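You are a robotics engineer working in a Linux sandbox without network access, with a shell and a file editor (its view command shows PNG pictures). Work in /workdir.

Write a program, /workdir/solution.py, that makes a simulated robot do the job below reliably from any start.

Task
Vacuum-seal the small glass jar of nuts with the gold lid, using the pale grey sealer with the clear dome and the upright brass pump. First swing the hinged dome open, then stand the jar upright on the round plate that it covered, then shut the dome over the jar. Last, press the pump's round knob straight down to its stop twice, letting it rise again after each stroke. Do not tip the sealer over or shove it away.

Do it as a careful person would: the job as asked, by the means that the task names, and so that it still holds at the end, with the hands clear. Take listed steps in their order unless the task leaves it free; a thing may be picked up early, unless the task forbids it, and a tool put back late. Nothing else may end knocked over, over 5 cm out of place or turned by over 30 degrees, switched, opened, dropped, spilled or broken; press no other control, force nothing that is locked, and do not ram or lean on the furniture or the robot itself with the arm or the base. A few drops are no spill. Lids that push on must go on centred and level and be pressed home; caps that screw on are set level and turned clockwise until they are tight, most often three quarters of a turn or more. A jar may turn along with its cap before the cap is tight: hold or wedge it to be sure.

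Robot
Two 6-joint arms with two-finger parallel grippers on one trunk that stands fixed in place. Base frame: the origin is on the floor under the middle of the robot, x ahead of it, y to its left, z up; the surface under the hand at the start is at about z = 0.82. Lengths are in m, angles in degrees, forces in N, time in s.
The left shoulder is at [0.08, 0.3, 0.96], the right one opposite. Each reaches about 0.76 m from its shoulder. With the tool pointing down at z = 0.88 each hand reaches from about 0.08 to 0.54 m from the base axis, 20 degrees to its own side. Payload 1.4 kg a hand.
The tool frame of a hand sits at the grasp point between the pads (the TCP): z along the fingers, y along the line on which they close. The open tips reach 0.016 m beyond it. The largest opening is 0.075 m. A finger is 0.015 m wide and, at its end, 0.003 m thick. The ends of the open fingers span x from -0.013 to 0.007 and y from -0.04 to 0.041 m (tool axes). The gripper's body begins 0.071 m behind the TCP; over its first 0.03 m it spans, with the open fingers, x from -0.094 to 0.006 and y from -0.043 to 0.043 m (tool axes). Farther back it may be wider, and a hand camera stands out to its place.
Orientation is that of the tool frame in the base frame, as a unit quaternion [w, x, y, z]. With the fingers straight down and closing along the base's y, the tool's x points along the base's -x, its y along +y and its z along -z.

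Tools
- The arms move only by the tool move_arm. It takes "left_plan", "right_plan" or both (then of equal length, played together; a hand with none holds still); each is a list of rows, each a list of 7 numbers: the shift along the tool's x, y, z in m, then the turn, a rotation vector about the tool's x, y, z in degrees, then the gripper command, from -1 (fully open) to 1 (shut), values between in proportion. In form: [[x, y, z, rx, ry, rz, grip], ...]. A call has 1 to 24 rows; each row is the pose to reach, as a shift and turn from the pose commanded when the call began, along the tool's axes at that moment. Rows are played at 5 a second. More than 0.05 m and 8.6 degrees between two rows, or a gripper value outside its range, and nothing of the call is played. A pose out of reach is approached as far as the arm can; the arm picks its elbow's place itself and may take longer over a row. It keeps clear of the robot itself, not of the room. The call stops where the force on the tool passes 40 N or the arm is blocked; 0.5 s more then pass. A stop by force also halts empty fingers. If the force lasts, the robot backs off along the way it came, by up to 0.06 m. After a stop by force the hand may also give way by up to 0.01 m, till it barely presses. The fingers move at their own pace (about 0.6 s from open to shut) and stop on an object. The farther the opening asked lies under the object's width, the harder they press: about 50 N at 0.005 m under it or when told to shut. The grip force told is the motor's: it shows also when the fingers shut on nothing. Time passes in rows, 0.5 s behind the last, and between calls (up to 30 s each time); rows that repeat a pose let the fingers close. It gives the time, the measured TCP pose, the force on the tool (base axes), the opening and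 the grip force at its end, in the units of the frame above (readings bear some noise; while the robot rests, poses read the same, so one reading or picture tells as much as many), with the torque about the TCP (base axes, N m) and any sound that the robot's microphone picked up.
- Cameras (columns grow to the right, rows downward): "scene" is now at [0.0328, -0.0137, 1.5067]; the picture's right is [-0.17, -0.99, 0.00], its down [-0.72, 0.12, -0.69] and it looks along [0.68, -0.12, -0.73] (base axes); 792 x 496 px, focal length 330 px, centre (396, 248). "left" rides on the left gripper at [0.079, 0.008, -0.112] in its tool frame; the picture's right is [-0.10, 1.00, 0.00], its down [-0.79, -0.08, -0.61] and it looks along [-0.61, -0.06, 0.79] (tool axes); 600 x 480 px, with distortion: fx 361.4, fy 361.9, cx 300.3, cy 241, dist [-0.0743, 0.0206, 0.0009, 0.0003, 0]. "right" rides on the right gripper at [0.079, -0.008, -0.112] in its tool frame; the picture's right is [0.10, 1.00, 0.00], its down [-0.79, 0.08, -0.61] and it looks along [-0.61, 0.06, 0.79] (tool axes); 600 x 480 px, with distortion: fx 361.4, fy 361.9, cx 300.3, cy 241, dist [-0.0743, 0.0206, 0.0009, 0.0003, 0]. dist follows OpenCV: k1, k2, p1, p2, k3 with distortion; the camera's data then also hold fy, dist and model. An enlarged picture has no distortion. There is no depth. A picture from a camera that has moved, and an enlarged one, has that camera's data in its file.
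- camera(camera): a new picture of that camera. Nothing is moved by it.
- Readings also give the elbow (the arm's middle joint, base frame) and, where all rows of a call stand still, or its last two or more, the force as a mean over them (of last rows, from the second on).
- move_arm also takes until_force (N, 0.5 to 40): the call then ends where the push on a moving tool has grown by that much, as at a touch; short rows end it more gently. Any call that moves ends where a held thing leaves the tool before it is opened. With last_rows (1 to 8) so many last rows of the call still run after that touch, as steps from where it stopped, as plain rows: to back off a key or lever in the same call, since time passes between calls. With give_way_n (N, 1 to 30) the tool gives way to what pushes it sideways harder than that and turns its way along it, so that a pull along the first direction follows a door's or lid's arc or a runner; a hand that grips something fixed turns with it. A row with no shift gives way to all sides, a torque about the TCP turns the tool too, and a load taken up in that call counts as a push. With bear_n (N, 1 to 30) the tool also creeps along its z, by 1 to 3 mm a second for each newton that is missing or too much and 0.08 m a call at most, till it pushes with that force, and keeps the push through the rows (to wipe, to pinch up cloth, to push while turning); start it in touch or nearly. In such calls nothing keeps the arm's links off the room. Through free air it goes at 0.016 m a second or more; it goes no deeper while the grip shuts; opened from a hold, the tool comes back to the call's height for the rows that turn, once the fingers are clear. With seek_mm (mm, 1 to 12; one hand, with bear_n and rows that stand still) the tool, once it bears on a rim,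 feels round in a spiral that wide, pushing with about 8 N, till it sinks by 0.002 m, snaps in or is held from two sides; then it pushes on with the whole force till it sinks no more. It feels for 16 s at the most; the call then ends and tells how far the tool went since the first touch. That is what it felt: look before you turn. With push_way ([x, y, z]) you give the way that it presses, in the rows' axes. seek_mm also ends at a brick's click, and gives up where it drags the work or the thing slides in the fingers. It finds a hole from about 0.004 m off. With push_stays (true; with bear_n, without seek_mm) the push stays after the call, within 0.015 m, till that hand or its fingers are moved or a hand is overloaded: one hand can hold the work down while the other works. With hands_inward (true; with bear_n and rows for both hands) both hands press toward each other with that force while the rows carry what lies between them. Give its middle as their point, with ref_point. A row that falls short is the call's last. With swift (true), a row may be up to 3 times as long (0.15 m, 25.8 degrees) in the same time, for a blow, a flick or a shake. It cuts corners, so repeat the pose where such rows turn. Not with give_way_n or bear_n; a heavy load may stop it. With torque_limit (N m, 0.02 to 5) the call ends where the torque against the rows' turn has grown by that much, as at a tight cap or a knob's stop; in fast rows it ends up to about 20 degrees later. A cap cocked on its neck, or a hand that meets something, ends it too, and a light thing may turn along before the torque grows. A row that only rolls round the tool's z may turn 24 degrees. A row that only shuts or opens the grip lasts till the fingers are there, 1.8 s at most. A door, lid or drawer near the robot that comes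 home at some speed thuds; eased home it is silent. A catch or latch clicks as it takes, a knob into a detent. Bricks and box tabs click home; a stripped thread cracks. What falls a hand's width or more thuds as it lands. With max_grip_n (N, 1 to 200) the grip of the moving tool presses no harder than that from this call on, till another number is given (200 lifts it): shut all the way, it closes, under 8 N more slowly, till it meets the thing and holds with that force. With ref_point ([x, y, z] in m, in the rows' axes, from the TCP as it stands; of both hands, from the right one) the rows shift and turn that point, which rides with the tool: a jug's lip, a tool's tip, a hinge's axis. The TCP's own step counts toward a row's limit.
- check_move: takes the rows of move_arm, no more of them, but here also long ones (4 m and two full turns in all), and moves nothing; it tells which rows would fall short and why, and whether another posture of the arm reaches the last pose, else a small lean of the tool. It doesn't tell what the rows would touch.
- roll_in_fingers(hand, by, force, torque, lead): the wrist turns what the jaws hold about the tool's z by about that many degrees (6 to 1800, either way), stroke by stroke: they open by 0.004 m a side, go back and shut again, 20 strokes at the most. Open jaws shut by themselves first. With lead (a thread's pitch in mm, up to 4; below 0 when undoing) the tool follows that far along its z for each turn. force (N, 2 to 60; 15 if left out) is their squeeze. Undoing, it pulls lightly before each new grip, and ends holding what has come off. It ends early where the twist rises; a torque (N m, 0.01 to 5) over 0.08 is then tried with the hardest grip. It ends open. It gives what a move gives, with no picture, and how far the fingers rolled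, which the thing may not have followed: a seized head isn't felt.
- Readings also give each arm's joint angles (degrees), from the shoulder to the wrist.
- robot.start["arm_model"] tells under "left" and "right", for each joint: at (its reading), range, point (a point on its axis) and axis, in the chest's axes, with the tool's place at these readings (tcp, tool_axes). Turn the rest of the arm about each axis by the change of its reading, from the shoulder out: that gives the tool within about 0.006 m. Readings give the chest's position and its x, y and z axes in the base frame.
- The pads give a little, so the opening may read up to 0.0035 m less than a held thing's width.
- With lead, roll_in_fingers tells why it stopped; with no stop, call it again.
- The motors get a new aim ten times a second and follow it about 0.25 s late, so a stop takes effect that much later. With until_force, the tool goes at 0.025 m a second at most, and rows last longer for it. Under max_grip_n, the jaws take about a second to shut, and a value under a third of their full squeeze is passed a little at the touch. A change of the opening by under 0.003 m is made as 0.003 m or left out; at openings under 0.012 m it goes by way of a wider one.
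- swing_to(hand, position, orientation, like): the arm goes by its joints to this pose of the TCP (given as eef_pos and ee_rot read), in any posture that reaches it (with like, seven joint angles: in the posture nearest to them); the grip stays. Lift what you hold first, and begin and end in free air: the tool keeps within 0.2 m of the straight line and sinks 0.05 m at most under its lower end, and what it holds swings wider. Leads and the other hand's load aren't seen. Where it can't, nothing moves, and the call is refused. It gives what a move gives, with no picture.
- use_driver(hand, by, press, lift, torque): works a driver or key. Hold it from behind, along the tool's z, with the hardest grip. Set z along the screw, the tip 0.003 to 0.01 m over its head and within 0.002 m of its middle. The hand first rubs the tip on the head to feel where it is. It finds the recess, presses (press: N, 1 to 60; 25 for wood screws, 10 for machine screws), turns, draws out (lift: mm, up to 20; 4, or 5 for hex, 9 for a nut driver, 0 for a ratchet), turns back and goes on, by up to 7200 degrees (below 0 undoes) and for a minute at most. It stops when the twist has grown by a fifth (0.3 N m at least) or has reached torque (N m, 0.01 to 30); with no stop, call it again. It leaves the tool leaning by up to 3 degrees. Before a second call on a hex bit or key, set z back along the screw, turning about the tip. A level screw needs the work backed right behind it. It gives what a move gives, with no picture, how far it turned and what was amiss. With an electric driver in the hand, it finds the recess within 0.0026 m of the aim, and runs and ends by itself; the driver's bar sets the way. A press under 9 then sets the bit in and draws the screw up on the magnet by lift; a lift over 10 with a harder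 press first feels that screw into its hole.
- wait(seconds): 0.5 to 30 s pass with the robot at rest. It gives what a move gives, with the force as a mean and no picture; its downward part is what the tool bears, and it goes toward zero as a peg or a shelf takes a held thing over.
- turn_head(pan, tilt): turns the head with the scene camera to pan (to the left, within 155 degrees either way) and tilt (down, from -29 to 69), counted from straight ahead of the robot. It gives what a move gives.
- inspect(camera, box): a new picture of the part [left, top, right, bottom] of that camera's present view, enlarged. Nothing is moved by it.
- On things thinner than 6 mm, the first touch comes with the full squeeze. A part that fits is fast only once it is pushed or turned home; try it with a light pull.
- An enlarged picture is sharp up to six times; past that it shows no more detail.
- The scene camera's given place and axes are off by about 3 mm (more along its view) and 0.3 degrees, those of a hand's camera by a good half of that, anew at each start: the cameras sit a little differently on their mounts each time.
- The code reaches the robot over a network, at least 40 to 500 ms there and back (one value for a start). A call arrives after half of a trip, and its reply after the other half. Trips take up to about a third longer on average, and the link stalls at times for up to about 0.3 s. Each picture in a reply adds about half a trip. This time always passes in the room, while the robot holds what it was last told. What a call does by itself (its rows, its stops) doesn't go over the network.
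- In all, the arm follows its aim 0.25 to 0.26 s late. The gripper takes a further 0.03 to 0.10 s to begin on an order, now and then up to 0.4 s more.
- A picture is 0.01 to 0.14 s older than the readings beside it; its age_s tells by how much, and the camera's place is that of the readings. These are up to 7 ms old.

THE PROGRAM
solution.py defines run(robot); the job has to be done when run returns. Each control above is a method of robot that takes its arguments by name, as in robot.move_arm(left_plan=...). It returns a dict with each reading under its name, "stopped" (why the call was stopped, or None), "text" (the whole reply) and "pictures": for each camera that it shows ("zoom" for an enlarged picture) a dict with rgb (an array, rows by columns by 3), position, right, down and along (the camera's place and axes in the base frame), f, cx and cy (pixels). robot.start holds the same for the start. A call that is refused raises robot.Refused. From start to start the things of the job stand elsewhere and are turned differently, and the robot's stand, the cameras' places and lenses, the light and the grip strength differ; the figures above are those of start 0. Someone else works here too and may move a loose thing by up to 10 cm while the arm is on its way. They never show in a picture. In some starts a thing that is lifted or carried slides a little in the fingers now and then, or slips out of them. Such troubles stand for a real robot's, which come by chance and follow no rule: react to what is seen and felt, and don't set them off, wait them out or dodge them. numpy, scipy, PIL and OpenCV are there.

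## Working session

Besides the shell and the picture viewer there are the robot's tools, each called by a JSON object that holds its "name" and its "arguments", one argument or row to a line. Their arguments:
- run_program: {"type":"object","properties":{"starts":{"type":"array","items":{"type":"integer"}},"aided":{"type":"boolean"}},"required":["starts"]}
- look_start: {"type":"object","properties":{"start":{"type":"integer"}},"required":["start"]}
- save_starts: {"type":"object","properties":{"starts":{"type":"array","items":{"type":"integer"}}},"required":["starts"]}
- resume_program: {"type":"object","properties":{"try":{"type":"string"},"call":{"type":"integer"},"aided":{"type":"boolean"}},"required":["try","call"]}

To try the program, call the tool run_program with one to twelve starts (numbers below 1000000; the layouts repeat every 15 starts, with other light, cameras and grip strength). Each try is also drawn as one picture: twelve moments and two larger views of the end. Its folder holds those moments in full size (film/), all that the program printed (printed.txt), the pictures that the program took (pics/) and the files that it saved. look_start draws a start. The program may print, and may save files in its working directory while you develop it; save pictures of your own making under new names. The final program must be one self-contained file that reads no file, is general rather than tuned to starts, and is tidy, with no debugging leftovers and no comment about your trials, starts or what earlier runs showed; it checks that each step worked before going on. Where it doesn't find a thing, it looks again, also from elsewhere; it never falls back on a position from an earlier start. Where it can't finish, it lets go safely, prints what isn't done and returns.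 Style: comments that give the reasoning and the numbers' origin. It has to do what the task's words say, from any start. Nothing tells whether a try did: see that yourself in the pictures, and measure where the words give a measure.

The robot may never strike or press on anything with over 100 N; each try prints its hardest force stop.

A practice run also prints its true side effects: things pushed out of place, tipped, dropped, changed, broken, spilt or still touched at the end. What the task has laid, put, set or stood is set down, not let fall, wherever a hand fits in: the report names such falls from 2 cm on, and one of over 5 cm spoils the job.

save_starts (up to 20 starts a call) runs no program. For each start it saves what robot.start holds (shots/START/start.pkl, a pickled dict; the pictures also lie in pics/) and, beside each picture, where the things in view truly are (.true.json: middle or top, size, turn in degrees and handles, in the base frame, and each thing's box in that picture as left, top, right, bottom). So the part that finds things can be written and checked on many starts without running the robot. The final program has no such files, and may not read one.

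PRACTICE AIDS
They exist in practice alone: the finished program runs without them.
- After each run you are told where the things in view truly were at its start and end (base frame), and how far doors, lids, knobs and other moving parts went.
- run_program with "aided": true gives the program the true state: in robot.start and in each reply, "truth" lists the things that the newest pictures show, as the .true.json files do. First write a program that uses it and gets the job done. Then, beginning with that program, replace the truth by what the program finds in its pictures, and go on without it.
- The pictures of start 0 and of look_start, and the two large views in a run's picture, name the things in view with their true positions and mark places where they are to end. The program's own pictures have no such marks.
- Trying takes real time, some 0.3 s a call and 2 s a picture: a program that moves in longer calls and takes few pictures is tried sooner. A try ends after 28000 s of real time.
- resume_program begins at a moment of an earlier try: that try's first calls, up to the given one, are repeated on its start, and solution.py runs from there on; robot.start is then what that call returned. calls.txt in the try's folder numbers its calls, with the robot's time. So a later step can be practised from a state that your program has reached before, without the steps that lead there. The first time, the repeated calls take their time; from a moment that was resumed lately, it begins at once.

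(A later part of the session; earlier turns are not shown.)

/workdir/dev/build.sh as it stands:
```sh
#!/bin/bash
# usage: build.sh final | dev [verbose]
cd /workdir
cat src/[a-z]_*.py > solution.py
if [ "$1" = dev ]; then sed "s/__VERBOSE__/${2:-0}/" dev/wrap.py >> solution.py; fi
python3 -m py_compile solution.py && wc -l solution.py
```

```bash
cd /workdir; cat src/a_head.py src/b_geom.py src/c_see.py
```

```text
import itertools

import cv2
import numpy as np
from numpy.linalg import inv as inverse
from scipy.spatial.transform import Rotation

TABLE = 0.82
BASE_TOP = TABLE + 0.030
GASKET = (0.0677, 0.076)
BUTTON = (-0.100, 0.0), [(0.008, 0.0), (0.008, 0.005)]
GAUGE = (-0.060, -0.125), 0.025
PUMP_AT = (0.020, -0.125)
BARREL = [(0.0217, 0.0), (0.0217, 0.1095)]
ROD_RADIUS = 0.0048
KNOB = [(0.012, 0.186), (0.0224, 0.192), (0.0224, 0.195), (0.015, 0.206)]
HINGE = np.array([0.088, 0.0, 0.012])
HANDLE = [(-0.072, 0.040), (-0.090, 0.050), (-0.100, 0.066), (-0.100, 0.084), (-0.090, 0.100), (-0.072, 0.110)]
DOME = [(0.0715, 0.002), (0.0715, 0.113), (0.039, 0.138)]
HANDLE_RADIUS = 0.005
JAR_BODY = [(0.030, 0.0), (0.036, 0.0055), (0.036, 0.0565), (0.0275, 0.072)]
JAR_COLLAR = (0.0305, 0.0735)
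LID = [(0.030, 0.078), (0.030, 0.093)]
FINGER = np.array([(-0.060, 0.0, -0.062), (-0.047, 0.0, -0.045), (-0.002, 0.0, 0.015), (0.007, 0.0015, 0.016),
                   (0.007, 0.003, 0.016), (0.007, 0.008, -0.012), (0.007, 0.025, -0.052), (0.007, 0.026, -0.070)])
EDGE_STEP = 0.015
BENCH_X, BENCH_Y = (0.20, 0.85), (-0.55, 0.55)
NEEDLE_REST = 120
SEEN = 0.5
WRIST = np.array([-0.043, 0.0, -0.13])
PALM = [(0.007, -0.06, -0.062), (0.007, 0.06, -0.062), (-0.06, 0.06, -0.09), (-0.06, -0.06, -0.09)]
OPEN, SHUT = -1.0, 1.0
NO_FORCE = (0.0, 0.0, 0.0)
STIFFNESS = np.array([80.0, 80.0, 80.0, 10.0, 10.0, 10.0])
BRISK, GENTLE, SLOW = 0.035, 0.015, 0.006
MOST_TRIM = np.radians(3)
FULL_DOUBT = [0.006, 0.006, 0.006, 0.035, 0.05, 0.035]
SOME_DOUBT = [0.005, 0.005, 0.005, 0.02, 0.03, 0.02]
SLIGHT_DOUBT = [0.003, 0.003, 0.003, 0.015, 0.02, 0.015]
LANE_X, LANE_Z, PARK_X = 0.31, 1.06, 0.28
JAR_SEEN = 0.65
JAR_WEIGHT = 2.5
PUMP_STROKE = 0.065
BASE_BOX = (-0.115, -0.170, -0.030), (0.095, 0.090, 0.0)
SOLIDS = [(*BASE_BOX, 0.0), ((*BUTTON[0], 0.0), (*BUTTON[0], 0.005), 0.008), ((*PUMP_AT, 0.0), (*PUMP_AT, 0.206), 0.023)]
HAND = np.array([(x, side * y, z, radius) for side in (1, -1) for x, y, z, radius in [
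    (0.002, 0.038, 0.012, 0.005), (0.002, 0.042, -0.012, 0.005), (0.002, 0.050, -0.032, 0.005), (0.002, 0.059, -0.052, 0.005),
    (0.002, 0.059, -0.070, 0.005), (-0.055, 0.050, -0.066, 0.005), (-0.089, 0.040, -0.076, 0.005), (0.0, 0.040, -0.100, 0.006),
    (0.050, 0.004, -0.125, 0.012), (0.090, 0.002, -0.126, 0.018), (-0.043, 0.0, -0.16, 0.045)]])
HANDLE_GRIP = np.array([-0.097, 0.0, 0.055])
PRESS_POINT = np.array([0.007, 0.0, -0.008])
STROKE_SHARE, GAUGE_SPAN = 0.155, 240
HEAD_TILT = 50
DOME_STOP = 88
CLEARLY_SEEN = 0.65
PUMP_FORCE = 24.0


# ---------------------------------------------------------------- frames

def turn(vector):
    """Rotation matrix of a rotation vector in radians."""
    return cv2.Rodrigues(np.array(vector, float))[0]


def turn_between(a, b):
    """Rotation vector (base axes, radians) that takes the axes a to the axes b."""
    return Rotation.from_matrix(b @ a.T).as_rotvec()


def frame(position=(0, 0, 0), axes=np.eye(3)):
    """A pose as a 4 x 4 matrix."""
    pose = np.eye(4)
    pose[:3, :3], pose[:3, 3] = axes, position
    return pose


def apply(pose, points):
    return np.asarray(points, float) @ pose[:3, :3].T + pose[:3, 3]


def about(point, vector):
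    """The motion that turns by a rotation vector about a point."""
    axes = turn(vector)
    return frame(point - axes @ point, axes)


def tool_pose(position, yaw, pitch):
    """The tool with level jaws, its fingers pointing to yaw and pitch degrees below the horizon."""
    level = np.array([[0, 0, 1], [0, 1, 0], [-1, 0, 0]])
    return frame(position, Rotation.from_euler("ZY", [yaw, pitch], degrees=True).as_matrix() @ level)


def up(height):
    return np.array([0.0, 0.0, height])


def unit(vectors):
    return vectors / np.linalg.norm(vectors, axis=-1, keepdims=True)


def distance(a, b):
    return np.linalg.norm(a[:3, 3] - b[:3, 3])


def heading(pose):
    """Where a thing's x axis or a tool's fingers point, in degrees: both have their y axis level."""
    return np.degrees(np.arctan2(-pose[0, 1], pose[1, 1]))


def standing(position, yaw):
    return frame(position, turn(up(np.radians(yaw))))


def short_of(pose, back, above):
    """A tool's pose drawn back on the level, and raised."""
    return frame(turn(up(np.radians(heading(pose)))) @ [-back, 0, above]) @ pose


def line_between(start, end, step):
    """Even steps up to end. A turn of 8.6 degrees counts like 0.05 m, as in the limits of a row."""
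    shift, swing = end[:3, 3] - start[:3, 3], turn_between(start[:3, :3], end[:3, :3])
    length = max(np.linalg.norm(shift), np.degrees(np.linalg.norm(swing)) * 0.05 / 8.6)
    count = max(1, int(np.ceil(length / step)))
    return [frame(start[:3, 3] + shift * share, turn(swing * share) @ start[:3, :3])
            for share in np.arange(1, count + 1) / count]


# ---------------------------------------------------------------- outlines
# An outline is an array of short straight strokes, one a row: both ends (3 + 3 numbers) and
# the stroke's shade. Shade 1 says that the picture is darker on the stroke's left, as seen by
# the camera, -1 that it is brighter there, 0 that either may be.

def strokes(line, shade=0, length=0.008):
    """Cuts a polyline into strokes of about equal length."""
    line = np.asarray(line, float)
    run = np.r_[0, np.cumsum(np.linalg.norm(np.diff(line, axis=0), axis=1))]
    marks = np.linspace(0, run[-1], max(1, round(run[-1] / length)) + 1)
    ends = np.column_stack([np.interp(marks, run, column) for column in line.T])
    return np.column_stack([ends[:-1], ends[1:], np.full(len(ends) - 1, shade)])


def circle(centre, radius, height, start=0.0, span=2 * np.pi):
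    """A level circle or arc, anticlockwise from above, so with its inside on the left."""
    angles = start + np.linspace(0, span, 73)
    return np.column_stack([centre[0] + radius * np.cos(angles), centre[1] + radius * np.sin(angles),
                            np.full(len(angles), height)])


def near_arc(eye, centre, radius, height):
    """The part of a rim round an upright cylinder that faces the eye."""
    way = eye[:2] - centre
    half = np.arccos(min(1.0, radius / np.linalg.norm(way)))
    return circle(centre, radius, height, np.arctan2(way[1], way[0]) - half, 2 * half)


def turned(centre, profile):
    """Points on an upright turned body, given by (radius, height) pairs."""
    return np.vstack([circle(centre, radius, height)[:-1] for radius, height in profile])


def silhouette(eye, points):
    """The closed line round a convex body as the eye sees it, with the body on its left."""
    along = unit(points.mean(axis=0) - eye)
    right = unit(np.cross(along, up(1)))
    seen = (points - eye) @ np.column_stack([right, np.cross(right, along), along])
    hull = cv2.convexHull(np.float32(1000 * seen[:, :2] / seen[:, 2:]), returnPoints=False)[:, 0]
    return points[np.r_[hull, hull[0]]]


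def bar(eye, line, radius, shade=0, length=0.008):
    """Both edges of a round bar that runs along a polyline."""
    line = np.asarray(line, float)
    side = np.cross(np.gradient(line, axis=0), eye - line)
    side *= radius / np.linalg.norm(side, axis=1, keepdims=True)
    return np.vstack([strokes(line + side, shade, length), strokes((line - side)[::-1], shade, length)])


def dome_swing(angle):
    """Takes points of the shut dome to where they are when it is open by angle degrees."""
    return about(HINGE, [0, np.radians(angle), 0])


def handle_outline(eye, angle):
    line = np.array([(x, 0, z) for x, z in HANDLE])
    outward = unit(np.cross([0, 1, 0], np.gradient(line, axis=0)))
    skin = np.vstack([line + HANDLE_RADIUS * (np.cos(a) * outward + [0, np.sin(a), 0]) for a in np.arange(12) * np.pi / 6])
    return strokes(silhouette(eye, apply(dome_swing(angle), skin)), 1, 0.005)


def dome_outline(eye, angle):
    """The dome's glass and its handle."""
    swing = dome_swing(angle)
    return np.vstack([strokes(silhouette(eye, apply(swing, turned((0, 0), DOME))), length=0.012),
                      strokes(apply(swing, circle((0, 0), *DOME[0])), length=0.012), handle_outline(eye, angle)])


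def knob_outline(eye):
    rod = [(*PUMP_AT, BARREL[-1][1] + 0.01), (*PUMP_AT, KNOB[0][1] - 0.015)]
    return np.vstack([strokes(silhouette(eye, turned(PUMP_AT, KNOB)), length=0.005), bar(eye, rod, ROD_RADIUS)])


def base_outline(eye):
    """What is fixed on the sealer's base: gasket, vent button, gauge and the pump's barrel."""
    return np.vstack([strokes(circle((0, 0), GASKET[0], 0.001), -1, 0.012),
                      strokes(circle((0, 0), GASKET[1], 0.001), 1, 0.012),
                      strokes(silhouette(eye, turned(*BUTTON)), 1, 0.004),
                      strokes(circle(*GAUGE, 0.001)),
                      strokes(silhouette(eye, turned(PUMP_AT, BARREL)))])


def sealer_outline(eye):
    return np.vstack([base_outline(eye), knob_outline(eye)])


def lid_outline(eye):
    (radius, low), (_, high) = LID
    parts = [strokes(silhouette(eye, turned((0, 0), LID)), length=0.005)]
    if not low - 0.01 < eye[2] < high + 0.02:
        parts.append(strokes(near_arc(eye, (0, 0), radius, high if eye[2] > high else low), length=0.005))
    return np.vstack(parts)


def glass_outline(eye):
    glass = strokes(silhouette(eye, turned((0, 0), JAR_BODY)))
    middles = (glass[:, :3] + glass[:, 3:6]) / 2
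    # Left out: the neck, and what lies behind the lid.
    sight = middles[:, None] + np.linspace(0, 0.1, 21)[:, None] * unit(eye - middles)[:, None]
    behind = (np.hypot(sight[..., 0], sight[..., 1]) < LID[0][0] + 0.001) & (abs(sight[..., 2] - 0.083) < 0.012)
    return glass[~behind.any(axis=1)]


def jar_outline(eye):
    return np.vstack([lid_outline(eye), glass_outline(eye), strokes(near_arc(eye, (0, 0), *JAR_COLLAR))])


def gauge_outline(eye):
    return strokes(circle(*GAUGE, 0.001), length=0.005)


def finger_edges(opening):
    """The two fingers' silhouettes as a hand's camera sees them, in the tool's frame."""
    one = FINGER + [0, opening / 2, 0]
    return one, one * [1, -1, 1]


def finger_outline(opening):
    """The fingers' edges near their tips, where nothing else of the gripper lies behind them."""
    lines = [np.vstack([0.7 * edge[1] + 0.3 * edge[2], edge[2:7]]) for edge in finger_edges(opening)]
    return np.vstack([strokes(line[i:i + 2], length=0.005) for line in lines for i in range(len(line) - 1)])


# ---------------------------------------------------------------- seeing

class View:
    """One picture and its camera. Its edges are matched with the outlines of known things."""

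    def __init__(self, picture):
        self.eye = np.array(picture["position"], float)
        self.axes = np.array([picture[name] for name in ("right", "down", "along")], float)
        self.pose = frame(self.eye, self.axes.T)
        self.focal = np.array([picture["f"], picture.get("fy", picture["f"])])
        self.middle = np.array([picture["cx"], picture["cy"]]) - 0.5
        self.lens = picture.get("dist", np.zeros(5))
        self.size = np.array(picture["rgb"].shape[1::-1])
        self.rgb = np.float32(picture["rgb"]) / 255
        # The root evens out the contrast of edges in light and in shade.
        self.tone = cv2.GaussianBlur(np.sqrt(self.rgb + 0.02), (0, 0), 0.7)
        self.free = np.ones(self.rgb.shape[:2], np.float32)

    def project(self, points):
        seen = (np.asarray(points, float) - self.eye) @ self.axes.T
        x, y = np.moveaxis(np.clip(seen[..., :2] / np.maximum(seen[..., 2:], 0.01), -2, 2), -1, 0)
        k1, k2, p1, p2, k3 = self.lens
        r = x * x + y * y
        gain = 1 + r * (k1 + r * (k2 + r * k3))
        bent = [x * gain + 2 * p1 * x * y + p2 * (r + 2 * x * x), y * gain + 2 * p2 * x * y + p1 * (r + 2 * y * y)]
        return self.middle + self.focal * np.stack(bent, axis=-1)

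    def sample(self, image, pixels):
        flat = np.float32(pixels).reshape(len(pixels), -1, 2)
        values = cv2.remap(image, flat, None, cv2.INTER_LINEAR)
        return values.reshape(pixels.shape[:-1] + image.shape[2:])

    def hide(self, corners):
        """Leaves out the part of the picture within a polygon given in the base frame."""
        polygon = [np.int32(np.round(self.project(corners)))]
        cv2.fillPoly(self.free, polygon, 0)
        cv2.polylines(self.free, polygon, True, 0, 7)

    def lay(self, outline, pose):
        """The strokes of a thing at a pose: their ends in the thing's frame and in the picture,
        their normals (to the left) and their shades."""
        rows = outline(apply(inverse(pose), self.eye))
        ends = rows[:, :6].reshape(-1, 2, 3)
        pixels = self.project(apply(pose, ends))
        way = pixels[:, 1] - pixels[:, 0]
        normals = way[:, ::-1] * [1, -1] / (np.linalg.norm(way, axis=1, keepdims=True) + 1e-9)
        return ends, pixels, normals, rows[:, 6]

    def edges(self, pixels, normals, shades, reach):
        """Looks up to reach pixels to both sides of each stroke for an edge that runs like it.
        Gives the edge's offset, its clearness from 0 to 1 and whether the stroke is in view."""
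        offsets = np.arange(-reach - 1, reach + 1.01, 0.5)
        along = np.linspace(0.05, 0.95, 8)[:, None]
        spots = pixels[:, None, 0] * (1 - along) + pixels[:, None, 1] * along
        grid = spots[:, :, None] + offsets[:, None] * normals[:, None, None]
        in_view = self.sample(self.free, spots).min(axis=1) > 0.5
        tone = self.sample(self.tone, grid)
        steps = tone[:, :, 2:] - tone[:, :, :-2]
        step = steps.mean(axis=1)
        # A true edge steps alike all along the stroke; grain and clutter scatter.
        strength = np.linalg.norm(step, axis=2)
        scatter = np.linalg.norm(steps.std(axis=1), axis=2)
        strength *= (shades[:, None] * step.sum(axis=2) <= 0) & (self.sample(self.free, grid).min(axis=1)[:, 1:-1] > 0.5)
        peak = (strength[:, 1:-1] >= strength[:, :-2]) & (strength[:, 1:-1] > strength[:, 2:])
        clear = (strength ** 2 / (strength ** 2 + scatter ** 2 + EDGE_STEP ** 2))[:, 1:-1] * peak
        offsets = offsets[2:-2]
        best = np.argmax(clear * strength[:, 1:-1] ** 0.25 * np.exp(-(offsets / reach) ** 2), axis=1)
        rows = np.arange(len(best))
        before, at, after = (strength[rows, best + i] for i in range(3))
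        fine = np.clip(0.25 * (after - before) / np.maximum(2 * at - before - after, 1e-9), -0.25, 0.25)
        return offsets[best] + fine, clear[rows, best] * in_view, in_view

    def support(self, outline, pose, slack=1.5):
        """The share of a thing's outline in view that lies on edges, to within slack pixels."""
        _, pixels, normals, shades = self.lay(outline, pose)
        _, clear, in_view = self.edges(pixels, normals, shades, slack)
        return clear.sum() / max(in_view.sum(), 0.5 * len(clear))

    def fit(self, outline, place, spread, guess=None, reaches=(8, 6, 4, 3, 2, 2)):
        """Moves the numbers that place() turns into a thing's pose till its outline lies on
        edges. They are expected near zero, within spread."""
        spread = np.asarray(spread, float)
        x = np.zeros(len(spread)) if guess is None else np.array(guess, float)
        for reach in reaches:
            ends, pixels, normals, shades = self.lay(outline, place(x))
            offsets, clear, _ = self.edges(pixels, normals, shades, reach)
            slopes = np.column_stack([
                np.sum((self.project(apply(place(x + nudge), ends)) - pixels).mean(axis=1) * normals, axis=1) * 100
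                for nudge in np.diag(spread / 100)])
            change = np.zeros(len(x))
            for _ in range(6):
                weights = clear / (1 + (3 * (slopes @ change - offsets) / reach) ** 2) ** 2
                change = np.linalg.solve((slopes.T * weights) @ slopes + np.eye(len(x)),
                                         (slopes.T * weights) @ offsets - x / spread)
            x = x + change * spread
        return x

    def starts(self, outline, place, spread, guess, count):
        """Likely numbers within three spreads of a guess. The outline is slid over the picture's
        edges, in steps of size and slant that are small enough for the blur of those edges."""
        ends, pixels, normals, _ = self.lay(outline, place(guess))
        slopes = np.stack([(self.project(apply(place(guess + nudge), ends)) - pixels).mean(axis=1) * 100
                           for nudge in np.diag(spread / 100)], axis=-1)
        shifting = slopes.mean(axis=0)
        by_shift = np.linalg.pinv(shifting, 1e-3)
        warping = slopes @ (np.eye(len(spread)) - by_shift @ shifting)
        _, sizes, modes = np.linalg.svd(np.einsum("sp,spn->sn", normals, warping) / np.sqrt(len(slopes)), False)
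        counts = np.minimum(np.round(2.5 * sizes / 2.5), 5).astype(int)
        steps = [np.linspace(-2.5, 2.5, 2 * n + 1) if n else [0.0] for n in counts[:2]]
        span = np.int32(np.clip(3 * np.linalg.norm(shifting, axis=1), 4, 200) / 2)
        field = (edge_field(self.tone, 2.0) * self.free)[::2, ::2]
        field = np.pad(field, ((2 * span[1],) * 2, (2 * span[0],) * 2))
        found = []
        for amounts in itertools.product(*steps):
            warp = np.array(amounts) @ modes[:len(amounts)]
            score = slide(field, (pixels.mean(axis=1) + warping @ warp) / 2 + 2 * span, normals, span)
            for v, u in peaks(score, 3, count):
                change = warp + by_shift @ (2 * (np.array([u, v]) - span) - shifting @ warp)
                found.append((score[v, u] - 0.002 * change @ change, change, 2 * np.array([u, v])))
        found.sort(key=lambda entry: -entry[0])
        best = []
        for entry in found:
            if len(best) < count and sum(np.linalg.norm(entry[2] - other[2]) < 8 for other in best) < 2:
                best.append(entry)
        return [guess + change * spread for _, change, _ in best]

    def find(self, outline, place, spread):
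        """Like fit, but searches all that lies within three spreads. Gives the numbers and their support."""
        spread = np.asarray(spread, float)

        def worth(x):
            return self.support(outline, place(x)) - 0.002 * np.sum((x / spread) ** 2)

        best = np.zeros(len(spread))
        # The second round makes up for the perspective that a long slide leaves out.
        for share, count in ((1.0, 8), (0.5, 3)):
            fits = [self.fit(outline, place, spread, x) for x in self.starts(outline, place, share * spread, best, count)]
            best = max(fits + [best], key=worth)
        return best, self.support(outline, place(best))

    def rims(self, radii, height, count):
        """The likeliest middles of level rims over the bench, each with its clearness from 0 to 1.
        The picture is redrawn as a map at the rims' height, where they are true circles."""
        cell = 0.002
        ys, xs = np.meshgrid(np.arange(*BENCH_Y, cell), np.arange(*BENCH_X, cell), indexing="ij")
        plan = np.stack([xs, ys, np.full_like(xs, height)], axis=-1)
        field = edge_field(self.sample(self.tone, self.project(plan)), 0.8)
        ways = circle((0, 0), 1, 0)[:-1, :2]
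        span = np.array(xs.shape[::-1]) // 2
        spots = np.vstack([2 * span + ways * radius / cell for radius in radii])
        score = slide(np.pad(field, ((span[1], span[1] + 2), (span[0], span[0] + 2))), spots, np.tile(ways, (len(radii), 1)), span)
        return [(plan[v, u], score[v, u]) for v, u in peaks(score[:len(xs), :len(xs[0])], 10, count)]

    def needle(self, sealer):
        """How far the gauge's needle has turned from its rest, in degrees; None if it isn't seen."""
        x, support = self.find(gauge_outline, lambda x: sealer @ frame((*x, 0)), [0.002, 0.002])
        spots = np.stack(np.meshgrid(*[np.linspace(-0.02, 0.02, 161)] * 2), axis=-1)
        dial = np.dstack([spots + GAUGE[0] + x, np.full(spots.shape[:2], 0.002)])
        red, green, _ = np.moveaxis(self.sample(self.rgb, self.project(apply(sealer, dial))), -1, 0)
        redness = (red - green) / (red + green + 0.1) * (np.linalg.norm(spots, axis=-1) < 0.02)
        redness -= np.median(redness)
        if support < SEEN or redness.max() < 0.08:
            return None
        needle = spots[redness > 0.5 * redness.max()]
        way = np.linalg.eigh(np.cov(needle.T))[1][:, 1]
        way *= np.sign(way @ needle.mean(axis=0))
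        return (NEEDLE_REST - np.degrees(np.arctan2(way[1], way[0])) + 60) % 360 - 60


def slide(field, spots, normals, span):
    """How well spots with these normals lie on the edges of a field, for each shift within span."""
    wide, high = span
    score = np.zeros((2 * high + 1, 2 * wide + 1), np.complex64)
    for (u, v), (nu, nv) in zip(np.int32(np.round(spots)), normals):
        if wide <= u < field.shape[1] - wide and high <= v < field.shape[0] - high:
            score += field[v - high:v + high + 1, u - wide:u + wide + 1] * np.complex64(nu - 1j * nv) ** 2
    return score.real / len(spots)


def edge_field(tone, blur):
    """Per pixel a complex number: twice the direction of the edge's normal, and its clearness up to 1."""
    slope = cv2.Sobel(tone, cv2.CV_32F, 1, 0, scale=0.125) + 1j * cv2.Sobel(tone, cv2.CV_32F, 0, 1, scale=0.125)
    field = (slope ** 2).sum(axis=2) / ((abs(slope) ** 2).sum(axis=2) + 0.03 ** 2)
    return cv2.GaussianBlur(field.real, (0, 0), blur) + 1j * cv2.GaussianBlur(field.imag, (0, 0), blur)


def peaks(score, apart, count):
    """Rows and columns of the highest local maxima."""
    tops = np.argwhere(score == cv2.dilate(score, np.ones((2 * apart + 1,) * 2, np.uint8)))
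    return tops[np.argsort(-score[tuple(tops.T)])[:count]]
```

```bash
cd /workdir; cat src/d_arm.py src/e_bench.py
```

```text
# ---------------------------------------------------------------- the arms

class Trouble(Exception):
    """One try at a step went wrong. The hand withdraws and the bench is looked over anew."""


def hand_error(x):
    """A shift and a turn about the wrist: what small errors of the joints make of the tool's pose."""
    return frame(x[:3]) @ about(WRIST, x[3:])


class Arm:
    """Takes the tool to true poses. Two things stand in the way of that: the readings are off
    (error, found with the hand's camera) and the soft joints stop short of their aim (trim,
    found from the readings)."""

    def __init__(self, robot, side):
        self.robot, self.side = robot, side
        start, model = robot.start, robot.start["arm_model"][side]
        chest = frame(start["chest position"], np.transpose(start["chest axes"]))
        real = np.ptp(model["range"], axis=1) > 0
        self.zero, self.limits = np.radians(model["at"])[real], np.radians(model["range"])[real]
        self.points = apply(chest, model["point"])[real]
        self.axes = unit(np.array(model["axis"])[real] @ chest[:3, :3].T)
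        self.tool = chest @ frame(model["tcp"], Rotation.from_matrix(np.transpose(model["tool_axes"])).as_matrix())
        self.note(start)
        self.aim, self.grip, self.held = self.read, OPEN, None
        self.error, self.trim = np.eye(4), np.zeros(6)
        # The camera sits a little differently at each start; its view of the fingers tells how.
        view = View(start["pictures"][side])
        x, support = view.find(lambda eye: finger_outline(self.width), lambda x: self.read @ frame(x), [0.0015] * 3)
        self.mount = inverse(self.read @ frame(x * (support > SEEN))) @ view.pose

    def note(self, reply):
        w, x, y, z = reply[self.side + "_ee_rot"]
        self.read = frame(reply[self.side + "_eef_pos"], Rotation.from_quat([x, y, z, w]).as_matrix())
        self.width, self.angles = reply[self.side + "_gripper_width"], reply[self.side + "_joint angles"]

    @property
    def pose(self):
        return self.read @ self.error

    def bearing(self, point):
        """The direction of a point from the arm's upright first axis, in degrees."""
        way = point - self.points[0]
        return np.degrees(np.arctan2(way[1], way[0]))

    def forward(self, joints):
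        """The tool's pose at these joint angles, and its shift and turn for a turn of each joint."""
        pose, points, axes = np.eye(4), [], []
        for point, axis, angle in zip(self.points, self.axes, joints - self.zero):
            points.append(apply(pose, point))
            axes.append(pose[:3, :3] @ axis)
            pose = pose @ about(point, axis * angle)
        pose = pose @ self.tool
        return pose, np.vstack([np.cross(axes, pose[:3, 3] - points).T, np.transpose(axes)])

    def solve(self, goal):
        """The joint angles that come nearest to a true pose, and by how much they miss it."""
        goal = goal @ inverse(self.error)
        weights = np.repeat([1.0, 0.2], 3)  # a radian counts like the hand's length
        joints = self.zero
        for _ in range(60):
            pose, slopes = self.forward(joints)
            miss = weights * np.r_[goal[:3, 3] - pose[:3, 3], turn_between(pose[:3, :3], goal[:3, :3])]
            slopes = weights[:, None] * slopes
            damping = 2e-5 + 0.2 * np.linalg.norm(miss)
            change = slopes.T @ np.linalg.solve(slopes @ slopes.T + damping * np.eye(6), miss)
            joints = np.clip(joints + change, *self.limits.T)
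            if abs(change).max() < 1e-4:
                break
        return joints, np.linalg.norm(miss)

    def joints(self, goal):
        joints, miss = self.solve(goal)
        if miss > 0.015:
            raise Trouble(f"the {self.side} hand can't reach {goal[:3, 3].round(3)}")
        return joints

    def reaches(self, goal, spare=0.02):
        """Whether a pose is in reach with some spare for the corrections that are still to come."""
        outward = unit((goal[:3, 3] - self.points[0]) * [1, 1, 0])
        return all(self.solve(pose)[1] < 0.0005 for pose in (frame(spare * outward) @ goal, goal))

    def aim_for(self, goal, force=NO_FORCE):
        """The command that holds the tool at goal while it exerts a force. Each joint is a spring,
        so each is aimed past its place by its torque over its stiffness."""
        joints = self.joints(goal)
        torques = np.asarray(force) @ self.forward(joints)[1][:3]
        return self.forward(joints + self.trim + torques / STIFFNESS)[0]

    def play(self, aims, step=BRISK, **options):
        """Commands straight lines through the aims, step metres a row."""
        path = [self.aim]
        for aim in aims:
            path += line_between(path[-1], aim, step)
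        for first in range(1, len(path), 24):
            part = path[first:first + 24]
            moves = inverse(self.aim) @ np.array(part)
            rows = np.column_stack([moves[:, :3, 3], Rotation.from_matrix(moves[:, :3, :3]).as_rotvec(degrees=True),
                                    np.full(len(moves), self.grip)])
            reply = self.robot.move_arm(**{self.side + "_plan": rows.tolist()}, **options)
            self.note(reply)
            self.aim = part[-1]
            if reply["stopped"]:
                # The command is now where the tool was at the stop, and the arm may have sprung
                # back since. The load on the joints tells that place to about a centimetre.
                joints = self.joints(self.pose)
                load = np.r_[reply[self.side + "_wrist_force"], reply[self.side + "_wrist_torque"]]
                self.aim = self.forward(joints - load @ self.forward(joints)[1] / STIFFNESS)[0]
                raise Trouble(reply["stopped"])

    def renew_aim(self):
        """Rows only tell changes. In free air, this commands the aim outright, which ends any doubt about it."""
        x, y, z, w = Rotation.from_matrix(self.aim[:3, :3]).as_quat()
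        self.note(self.robot.swing_to(hand=self.side, position=self.aim[:3, 3].tolist(), orientation=[w, x, y, z],
                                      like=self.angles))

    def move(self, *goals, step=BRISK, force=NO_FORCE):
        """Goes through the goals. The last comes twice, so that the arm is at rest when it is read."""
        aims = [self.aim_for(goal, force) for goal in goals]
        self.play(aims + aims[-1:], step)

    def reach(self, *goals, within=0.002, step=BRISK, force=NO_FORCE):
        """Goes through the goals and trims the joints till the tool is at the last one, to within
        so much along each of its axes."""
        goal = goals[-1]
        self.move(*goals, step=step, force=force)
        for _ in range(8):
            if np.all(abs(apply(inverse(goal), self.pose[:3, 3])) < within):
                break
            self.trim = np.clip(self.trim + self.joints(goal) - self.joints(self.pose), -MOST_TRIM, MOST_TRIM)
            self.move(goal, force=force)
        if distance(self.pose, goal) > 0.012:
            raise Trouble(f"something keeps the {self.side} hand from its place")

    def set_grip(self, grip, force=None):
        """Opens or shuts the fingers in place; force limits their squeeze."""
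        self.grip = grip
        self.play([self.aim] * 3, **({"max_grip_n": force} if force else {}))

    def view(self):
        """A new picture from the hand, less what its own fingers and body cover."""
        view = View(self.robot.camera(camera=self.side)["pictures"][self.side])
        for corners in (*finger_edges(self.width), PALM):
            view.hide(apply(view.pose @ inverse(self.mount), corners))
        return view

    def look(self, name, outline, pose, doubt=SLIGHT_DOUBT):
        """Finds the error of the readings from a thing whose pose the head camera gave. Whatever
        is wrong with that pose goes into the error too, so the hand meets the thing all the same."""
        view = self.view()
        if self.held is not None:
            view.hide(silhouette(view.eye, apply(view.pose @ inverse(self.mount) @ self.held, turned((0, 0), JAR_BODY + LID))))
        x, support = view.find(outline, lambda x: view.pose @ inverse(self.pose @ hand_error(x) @ self.mount) @ pose, doubt)
        if support < SEEN:
            raise Trouble(f"the {self.side} hand doesn't see the {name} where it was")
        self.error = self.error @ hand_error(x)

    def look_at_held(self):
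        """The jar may slide in the fingers; this finds where it sits now."""
        view = self.view()
        seat = view.pose @ inverse(self.mount)
        x, support = view.find(jar_outline, lambda x: seat @ frame(x) @ self.held, [0.004, 0.001, 0.004])
        if support > SEEN:
            self.held = frame(x) @ self.held

    def gate(self, pose):
        """The place in the free lane over the bench's front edge from which a pose is approached."""
        way = pose[:3, 3] - self.points[0]
        place = self.points[0] + way * min(1, (LANE_X - self.points[0][0]) / way[0])
        return tool_pose([*place[:2], max(LANE_Z, pose[2, 3])], self.bearing(place), 50)

    def travel(self, goal, **options):
        self.reach(self.gate(goal), goal, **options)

    def park(self, *first, aside=0.0):
        """Takes the hand by way of the lane to where it hides nothing from the head camera."""
        shoulder = self.points[0][1]
        rest = tool_pose([PARK_X, shoulder + np.sign(shoulder) * aside, LANE_Z], 0, 60)
        self.trim = np.zeros(6)
        self.move(*first, rest)
        self.renew_aim()


# ---------------------------------------------------------------- the bench, as the head camera sees it

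class Bench:
    """Where the sealer, the jar and their neighbours stand, and the state of dome and gauge."""

    def __init__(self, robot):
        self.robot = robot
        self.wide = self.sealer = self.angle = self.jar = None
        self.neighbours = []

    def look(self, pan):
        self.robot.turn_head(pan=pan, tilt=HEAD_TILT)
        self.wide = View(self.robot.camera(camera="scene")["pictures"]["scene"])

    def zoom(self, points):
        """An enlarged picture of the part of the view round these points."""
        pixels = self.wide.project(points)
        middle = (pixels.min(axis=0) + pixels.max(axis=0)) / 2
        half = self.wide.size * np.clip(np.max((np.ptp(pixels, axis=0) + 20) / self.wide.size), 1 / 6, 1) / 2
        middle = np.clip(middle, half, self.wide.size - half)
        box = np.int32(np.r_[middle - half, middle + half]).tolist()
        return View(self.robot.inspect(camera="scene", box=box)["pictures"]["zoom"])

    def find_sealer(self):
        """The black gasket is the one ring of its size; the pump, gauge and button round it give the turn."""
        for middle, _ in self.wide.rims(GASKET, BASE_TOP, 2):
            guess = max((standing(middle, yaw) for yaw in range(0, 360, 3)),
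                        key=lambda pose: self.wide.support(sealer_outline, pose))
            parts = np.vstack([sealer_outline(self.wide.eye), dome_outline(self.wide.eye, DOME_STOP)])
            close = self.zoom(apply(guess, parts[:, :3]))

            def place(x):
                return guess @ standing(x[:3], x[3])

            x, support = close.find(sealer_outline, place, [0.004, 0.004, 0.002, 2.0])
            if support > CLEARLY_SEEN:
                self.sealer = place(x)
                self.angle = max(np.arange(0, DOME_STOP + 0.1, 0.5),
                                 key=lambda angle: close.support(lambda eye: dome_outline(eye, angle), self.sealer, 2))
                return True
        return False

    def find_jar(self):
        """Each rim of the lid's size, at its height over the bench or over the sealer's base, is
        enlarged till one has the whole outline of the jar."""
        guesses = []
        for level in (self.table, self.sealer[2, 3]):
            for middle, clearness in self.wide.rims([LID[1][0]], level + LID[1][1], 6):
                if clearness > 0.3 and self.ground(middle) == level:
                    guesses.append(frame([*middle[:2], level]))
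        guesses.sort(key=lambda guess: -self.wide.support(jar_outline, guess))
        for guess in guesses[:5]:
            close = self.zoom(apply(guess, turned((0, 0), JAR_BODY + LID)))
            x, support = close.find(jar_outline, lambda x: frame(x) @ guess, [0.004, 0.004, 0.001])
            if support > CLEARLY_SEEN:
                self.jar = frame(x) @ guess
                self.find_neighbours()
                return True
        return False

    def find_neighbours(self):
        """Other round things of about the jar's height, which the hand has to pass."""
        self.neighbours = [middle for middle, clearness in self.wide.rims([0.023], self.table + 0.09, 5)
                           if clearness > 0.55 and self.ground(middle) == self.table
                           and np.linalg.norm((middle - self.jar[:3, 3])[:2]) > 0.05]

    def needle(self):
        """The gauge's reading. The base is fitted anew, since a turn of the sealer would pass for one of the needle."""
        close = self.zoom(apply(self.sealer, base_outline(self.wide.eye)[:, :3]))
        x = close.fit(base_outline, lambda x: self.sealer @ standing((*x[:2], 0), x[2]), [0.003, 0.003, 2.0])
        return close.needle(self.sealer @ standing((*x[:2], 0), x[2]))

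    @property
    def table(self):
        return self.sealer[2, 3] + BASE_BOX[0][2]

    def ground(self, point):
        """The height of what lies under a point."""
        local = apply(inverse(self.sealer), point)[:2]
        on_base = np.all(local > BASE_BOX[0][:2]) and np.all(local < BASE_BOX[1][:2])
        return self.sealer[2, 3] if on_base else self.table

    def clearance(self, poses):
        """The least gap between the open hand at these poses and the bench, the sealer with its
        dome open, and the neighbours."""
        def gap(points, low, high, radius):
            outside = np.maximum(np.maximum(low - points, points - high), 0)
            return np.hypot(np.maximum(np.hypot(outside[:, 0], outside[:, 1]) - radius, 0), outside[:, 2])

        points = np.vstack([apply(pose, HAND[:, :3]) for pose in poses])
        local = apply(inverse(self.sealer), points)
        dome = apply(dome_swing(self.angle), turned((0, 0), DOME))
        solids = SOLIDS + [(dome.min(axis=0), dome.max(axis=0), 0)]
        gaps = [points[:, 2] - self.table] + [gap(local, *solid) for solid in solids]
        gaps += [gap(points, top - up(0.09), top, 0.028) for top in self.neighbours]
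        return np.min(np.min(gaps, axis=0) - np.tile(HAND[:, 3], len(poses)))
```

```bash
cd /workdir; cat src/f_job.py; cat dev/wrap.py
```

```text
# ---------------------------------------------------------------- the job

class Job:
    def __init__(self, robot):
        self.arms = [Arm(robot, side) for side in ("right", "left")]
        self.bench = Bench(robot)
        self.strokes, self.needle, self.pump_force = 0, None, PUMP_FORCE

    def rise(self):
        """Both hands go straight up first: things may stand right beside them."""
        for arm in self.arms:
            start = arm.pose
            arm.park(short_of(start, 0.005, 0.06), short_of(start, max(0.02, start[0, 3] - LANE_X), 0.12))

    def survey(self):
        """Looks the bench over. What isn't found is sought again with the head turned and the hands farther out."""
        for pan, aside in ((0, 0.0), (20, 0.15), (-20, 0.15)):
            if aside:
                for arm in self.arms:
                    arm.park(aside=aside)
            self.bench.look(pan)
            if self.bench.find_sealer() and (self.jar_covered() or self.bench.find_jar()):
                return
        raise Trouble("the sealer or the upright jar with its lid is not to be seen")

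    def jar_covered(self):
        return self.bench.jar is not None and self.jar_placed() and self.bench.angle < 30

    def jar_placed(self):
        return distance(self.bench.jar, self.bench.sealer) < 0.015

    def next_step(self):
        if not self.jar_placed():
            return self.open_dome if self.bench.angle < 75 else self.place_jar
        if self.bench.angle > 1.5:
            return self.shut_dome
        self.read_gauge()
        return self.pump if self.strokes < 2 else None

    def nearest_arm(self, point):
        return min(self.arms, key=lambda arm: np.linalg.norm(point - arm.points[0]))

    def take_bearings(self, arm):
        """From here the hand's camera, which looks 38 degrees above the fingers, has the whole sealer in view."""
        arm.travel(self.bench.sealer @ tool_pose([-0.18, 0, 0.115], 0, 40), within=0.008)
        arm.look("sealer", sealer_outline, self.bench.sealer, FULL_DOUBT)

    def withdraw(self, arm):
        """Opens, backs off along the fingers, rises and parks."""
        if arm.grip == SHUT:
            arm.set_grip(OPEN)
        arm.grip, arm.held = OPEN, None
        here = arm.pose
        if here[0, 3] > LANE_X + 0.01 or here[2, 3] < LANE_Z - 0.02:
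            back = here @ frame([0, 0, -0.10])
            arm.move(back, step=GENTLE)
            arm.park(arm.gate(back))
        else:
            arm.park()

    # ------------------------------------------------------------ dome

    def open_dome(self):
        self.swing_dome(True)

    def shut_dome(self):
        self.swing_dome(False)

    def swing_dome(self, opening):
        sealer, angle = self.bench.sealer, self.bench.angle
        arm = self.arm = self.nearest_arm(sealer[:3, 3])
        self.take_bearings(arm)
        skew = np.clip(arm.bearing(sealer[:3, 3]) - heading(sealer), -10, 10)

        def at_handle(angle, stretch):
            share = min(1.0, angle / 75)
            return sealer @ tool_pose(apply(dome_swing(angle), HANDLE_GRIP), share * stretch * skew, 35 - share * (15 + 12 * stretch))

        widest = next((a for a in range(85, 77, -1) if arm.reaches(at_handle(a, 1), 0.004)), 77) if opening else angle
        stretch = next((s for s in np.linspace(0, 1, 6) if arm.reaches(at_handle(widest, s), 0.012)), 1.0)

        def on_arc(angle):
            return at_handle(angle, stretch)

        def tangent(angle):
            return unit(on_arc(angle + 1)[:3, 3] - on_arc(angle - 1)[:3, 3])

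        def felt_angle():
            now, shut = apply(inverse(sealer), arm.pose[:3, 3]) - HINGE, HANDLE_GRIP - HINGE
            return np.degrees(np.arctan2(now[2], -now[0]) - np.arctan2(shut[2], -shut[0]))

        grasp = on_arc(angle)
        arm.reach(grasp @ frame([0, 0, -0.12]), grasp @ frame([0, 0, -0.045]), within=0.003)
        arm.look("dome", lambda eye: dome_outline(eye, angle), sealer, SOME_DOUBT)
        arm.reach(grasp @ frame([0, 0, -0.03]), step=GENTLE, within=0.003)
        arm.move(grasp, step=GENTLE)
        arm.set_grip(SHUT, 20)
        if not 0.005 < arm.width < 0.018:
            raise Trouble("the fingers missed the dome's handle")
        goal, sense = (widest, 1) if opening else (0, -1)
        push, log = 2.0, []
        for _ in range(14):
            left = sense * (goal - angle)
            stop = angle + sense * np.clip(0.6 * left, min(5, left), 18)
            arm.play([arm.aim_for(on_arc(a), sense * push * tangent(a)) for a in np.linspace(angle, stop, 7)[[1, 2, 3, 4, 5, 6, 6]]], GENTLE)
            if arm.width < 0.004:
                raise Trouble("the handle slipped out of the fingers")
            before, angle = angle, felt_angle()
            if sense * (goal - angle) < 1.5 or (left < 6 and abs(angle - before) < 0.7):
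                break
            give = (arm.aim_for(on_arc(stop), tangent(stop)) - arm.aim_for(on_arc(stop)))[:3, 3] @ tangent(stop)
            lag = sense * (on_arc(stop) - arm.pose)[:3, 3] @ tangent(stop)
            push = np.clip(push + np.clip(lag / (give + 0.001), -3, 3), 0, 25)
            log.append(f'{angle:.0f}/{push:.1f}')
        self.say(widest=widest, stretch=stretch, log=' '.join(log), angle=angle)
        if not opening:
            arm.move(on_arc(0), force=-(push + 3) * tangent(0), step=SLOW)
        arm.move(arm.pose, step=GENTLE)

    # ------------------------------------------------------------ jar

    def plan_carry(self):
        jar, plate = self.bench.jar[:3, 3], apply(self.bench.sealer, [0.003, 0, 0])
        plans = []
        for arm, pitch, skew in itertools.product(self.arms, (27, 30, 35, 40, 45, 50), (0, 10, -10, 20, -20)):
            height = max(0.040, 0.031 + 0.09 * np.cos(np.radians(pitch)) - 0.126 * np.sin(np.radians(pitch)))
            grasp = short_of(tool_pose(jar, arm.bearing(jar) + skew, pitch), 0.002, height)
            yaws = np.linspace(arm.bearing(plate), heading(self.bench.sealer), 3)
            rests = [short_of(tool_pose(plate, yaw, pitch), 0.002, height) for yaw in yaws]
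            rest = max(rests, key=lambda rest: min(self.bench.clearance([rest]), 0.015))
            room = self.bench.clearance([grasp, short_of(grasp, 0.036, 0.01), short_of(grasp, 0.06, 0.025), rest])
            worth = min(room, 0.015) - 0.0002 * (abs(skew) + abs(pitch - 40)) - 0.002 * (arm is not self.arms[0])
            plans.append((worth, room, arm, grasp, rest))
        for _, room, arm, grasp, rest in sorted(plans, key=lambda plan: -plan[0]):
            if all(arm.reaches(short_of(pose, 0, lift)) for pose, lift in ((grasp, 0.05), (rest, 0.02))):
                self.say(room=room, arm=arm.side, skew=heading(grasp) - arm.bearing(jar), pitch=np.degrees(np.arcsin(-grasp[2, 2])), yaw=heading(rest) - arm.bearing(plate))
                return arm, grasp, rest
        raise Trouble("no hand reaches both the jar and the plate")

    def place_jar(self):
        arm, grasp, rest = self.plan_carry()
        self.arm = arm
        sealer = self.bench.sealer
        jar = standing(self.bench.jar[:3, 3], heading(grasp))
        plate = rest @ inverse(grasp) @ jar
        arm.travel(short_of(grasp, 0.11, 0.09), within=0.008)
        arm.look("jar", jar_outline, jar, FULL_DOUBT)
        arm.reach(short_of(grasp, 0.06, 0.025), step=GENTLE, within=0.003)
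        arm.look("jar", jar_outline, jar)
        for _ in range(3):
            arm.reach(short_of(grasp, 0.036, 0.01), step=GENTLE, within=[0.003, 0.0006, 0.003])
            arm.look("jar", jar_outline, jar)
            if abs(apply(inverse(grasp), arm.pose[:3, 3])[1]) < 0.001:
                break
        arm.reach(grasp, step=SLOW, within=0.003)
        arm.look("jar", jar_outline, jar)
        if distance(arm.pose, grasp) > 0.008:
            raise Trouble("the jar isn't between the fingers")
        held = inverse(arm.pose) @ jar
        arm.set_grip(SHUT, 35)
        if not self.holds(arm):
            raise Trouble("the fingers didn't meet the jar's glass")
        arm.held = frame([0, -held[1, 3], 0]) @ held
        lifted = short_of(jar, 0, sealer[2, 3] + 0.015 - jar[2, 3])
        try:
            self.carry(arm, lifted, step=SLOW)
            arm.look_at_held()
            self.carry(arm, short_of(plate, 0.11, 0.015))
            arm.look_at_held()
            arm.look("sealer", sealer_outline, sealer, SOME_DOUBT)
            self.carry(arm, short_of(plate, 0, 0.012), within=0.003)
        except Trouble:
            if self.holds(arm):
                self.carry(arm, lifted)
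                self.set_down(arm, jar)
            raise
        self.set_down(arm, plate)

    def holds(self, arm):
        return 0.066 < arm.width < 0.074

    def carry(self, arm, *places, step=GENTLE, within=0.004):
        arm.reach(*[place @ inverse(arm.held) for place in places], step=step, within=within, force=up(JAR_WEIGHT))
        if not self.holds(arm):
            raise Trouble("the jar slipped out of the fingers")

    def set_down(self, arm, place):
        goal = place @ inverse(arm.held)
        arm.play([arm.aim_for(goal, up(force)) for force in (JAR_WEIGHT, -0.7, -0.7)], SLOW)
        arm.move(arm.pose, step=SLOW)

    # ------------------------------------------------------------ pump

    def read_gauge(self):
        needle = self.bench.needle()
        if needle is None:
            raise Trouble("the gauge is not to be seen")
        if self.needle is not None:
            share = (needle - self.needle) / (GAUGE_SPAN - self.needle) / STROKE_SHARE
            self.say(needle=needle, share=share)
            self.strokes += share > 0.92
        self.needle = needle

    def pump(self):
        sealer = self.bench.sealer
        knob = apply(sealer, (*PUMP_AT, KNOB[-1][1]))
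        arm = self.arm = self.nearest_arm(knob)
        touch = tool_pose(knob, arm.bearing(knob), 8) @ frame(-PRESS_POINT)
        self.take_bearings(arm)
        arm.grip = 0.85
        arm.reach(short_of(arm.pose, 0, 0.08), short_of(touch, 0.10, 0.04), short_of(touch, 0.04, 0.03), within=0.004)
        arm.look("pump", knob_outline, sealer, SOME_DOUBT)
        while self.strokes < 2:
            arm.reach(short_of(touch, 0, 0.015), step=GENTLE, within=0.003)
            arm.look("pump", knob_outline, sealer)
            arm.reach(short_of(touch, 0, 0.004), step=SLOW, within=[0.004, 0.0015, 0.003])
            down = [arm.aim_for(short_of(touch, 0, -share * PUMP_STROKE), up(-share * self.pump_force)) for share in np.linspace(0, 1, 11)]
            above = arm.aim_for(short_of(touch, 0, 0.03))
            try:
                arm.play(down[1:] + down[-1:] + down[-2::-1] + [above], 0.0499)
            except Trouble:
                arm.play([above])
                arm.renew_aim()
            before = self.strokes
            self.read_gauge()
            if self.strokes == before:
                self.pump_force = min(self.pump_force + 4, 33)
                raise Trouble("the gauge shows less than a full stroke")

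    def say(self, **values):
        print("   ", " ".join(f"{k}={np.round(v, 4) if v is not None and not isinstance(v, str) else v}" for k, v in values.items()))


def run(robot):
    job = Job(robot)
    job.rise()
    for _ in range(7):
        job.survey()
        step = job.next_step()
        if step is None:
            print("Done.")
            return
        print(step.__name__)
        try:
            step()
        except Trouble as trouble:
            print("Trouble:", trouble)
        job.withdraw(job.arm)


# ================================================================ development logging
import pickle as _pk, time as _time, traceback as _tb, sys as _sys
from PIL import Image as _Im
np.set_printoptions(precision=4, suppress=True, linewidth=200)
import builtins as _bi
_OUT = []
def print(*a):
    t = ' '.join(str(x) for x in a); _OUT.append(t)
    if not t.startswith('  ') or 'note:' in t: _bi.print(t)
_LOOKS = []
class _Proxy:
    def __init__(s, robot):
        s._r = robot; s.start = robot.start; s.Refused = robot.Refused; s.log = []; s.truth = {}; s.t = 0
        s._note('start', {}, robot.start)
    def _note(s, n, k, r):
        e = {a: b for a, b in r.items() if a != 'pictures'}
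        e['pictures'] = {c: {a: b for a, b in p.items() if a != 'rgb'} for c, p in r.get('pictures', {}).items()}
        for t in r.get('truth', []): s.truth[t['name']] = t
        s.t = r.get('time', s.t); s.log.append((n, k, e))
        if n == 'move_arm':
            x = [l for l in r['text'].split('\n') if not l.startswith(('left_', 'right_', 'chest', 'head', 'time', 'left joints', 'right joints', 'stops so'))]
            if x: print(f'  #{len(s.log)-1} note:', x)
    def __getattr__(s, n):
        def f(**k):
            r = getattr(s._r, n)(**k); s._note(n, k, r); return r
        return f
_P = None; _IMS = []
def _overlay(view, outline, pose, text):
    img = (np.clip(view.rgb, 0, 1) * 255).astype(np.uint8)
    ends, px, n, sh = view.lay(outline, pose); off, cl, iv = view.edges(px, n, sh, 1.5)
    for p, c, v in zip(px, cl, iv):
        m = p.mean(0); q = m + (p - m) * 0.6
        cv2.line(img, tuple(np.int32(q[0] * 16)), tuple(np.int32(q[1] * 16)), (0, 255, 0) if c > .5 else (255, 0, 255) if v else (0, 0, 255), 1, cv2.LINE_AA, 4)
    cv2.putText(img, text, (4, 18), 0, 0.6, (0, 255, 255), 2, cv2.LINE_AA)
    return img
_find = View.find
def _find2(self, outline, place, spread):
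    x, s = _find(self, outline, place, spread)
    who = _sys._getframe(1); name = who.f_locals.get('name', who.f_code.co_name); tag = f'#{len(_P.log)-1} {name} {s:.2f}'
    extra = ''
    if len(x) == 6: extra = f'{(x[:3]*1000).round(1)} {np.degrees(x[3:]).round(1)}'
    elif name == 'look_at_held': extra = f'{(x[:3]*1000).round(1)}'
    elif name == '__init__': extra = f'{(x[:3]*1000).round(1)}'
    else: extra = f'{place(x)[:3,3].round(3)}'
    print(' ', tag, extra)
    L = who.f_locals
    if isinstance(L.get('self'), Arm) and name != '__init__':
        a = L['self']; _LOOKS.append(dict(call=len(_P.log)-1, name=name, side=a.side, pose=a.pose, read=a.read, mount=a.mount, held=a.held, width=a.width, thing=L.get('pose'), doubt=spread, x=x, support=s, angle=_JOB[0].bench.angle))
    if name != '__init__': _Im.fromarray(_overlay(self, outline, place(x), tag)).save(f'fit_{len(_P.log)-1:03d}.jpg', quality=88)
    return x, s
View.find = _find2
_reach = Arm.reach
def _reach2(self, *g, **k):
    n = len(_P.log)
    try: _reach(self, *g, **k)
    finally:
        print(f'  #{len(_P.log)-1} reach calls={len(_P.log)-n} miss={(apply(inverse(g[-1]), self.pose[:3,3])*1000).round(1)} rot={np.degrees(turn_between(g[-1][:3,:3], self.pose[:3,:3])).round(1)} trim={np.degrees(self.trim).round(1)} w={self.width}')
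Arm.reach = _reach2
_sg = Arm.set_grip
def _sg2(self, *a, **k):
    _sg(self, *a, **k); print(f'  #{len(_P.log)-1} grip w={self.width} f={_P.log[-1][2][self.side+"_finger_force"]}')
Arm.set_grip = _sg2
_JOB = []
_sv = Job.survey
def _sv2(self):
    _JOB[:] = [self]; _sv(self); T = _P.truth; b = self.bench
    print(f'  t={_P.t} angle={b.angle} jar-plate={((b.jar-b.sealer)[:3,3]*1000).round(0)} nb={len(b.neighbours)}', *([f"TRUE angle={T['vacuum bell'].get('now')} jar-plate={((np.array(T['nut jar']['centre'])-T['vacuum bell']['pivot']+[.088,0,-.032])*1000).round(0)}"] if 'nut jar' in T and 'vacuum bell' in T else []))
Job.survey = _sv2
_run = run
VERBOSE = __VERBOSE__
def run(robot):
    global _P
    _P = _Proxy(robot)
    try: _run(_P)
    except Exception: print(_tb.format_exc())
    finally: _pk.dump(_P.log, open('log.pkl', 'wb')); _pk.dump(_LOOKS, open('looks.pkl', 'wb')); open('dev.txt', 'w').write('\n'.join(_OUT) + '\n')
```

```bash
cd /workdir; dev/build.sh dev
```

```text
1053 solution.py
```

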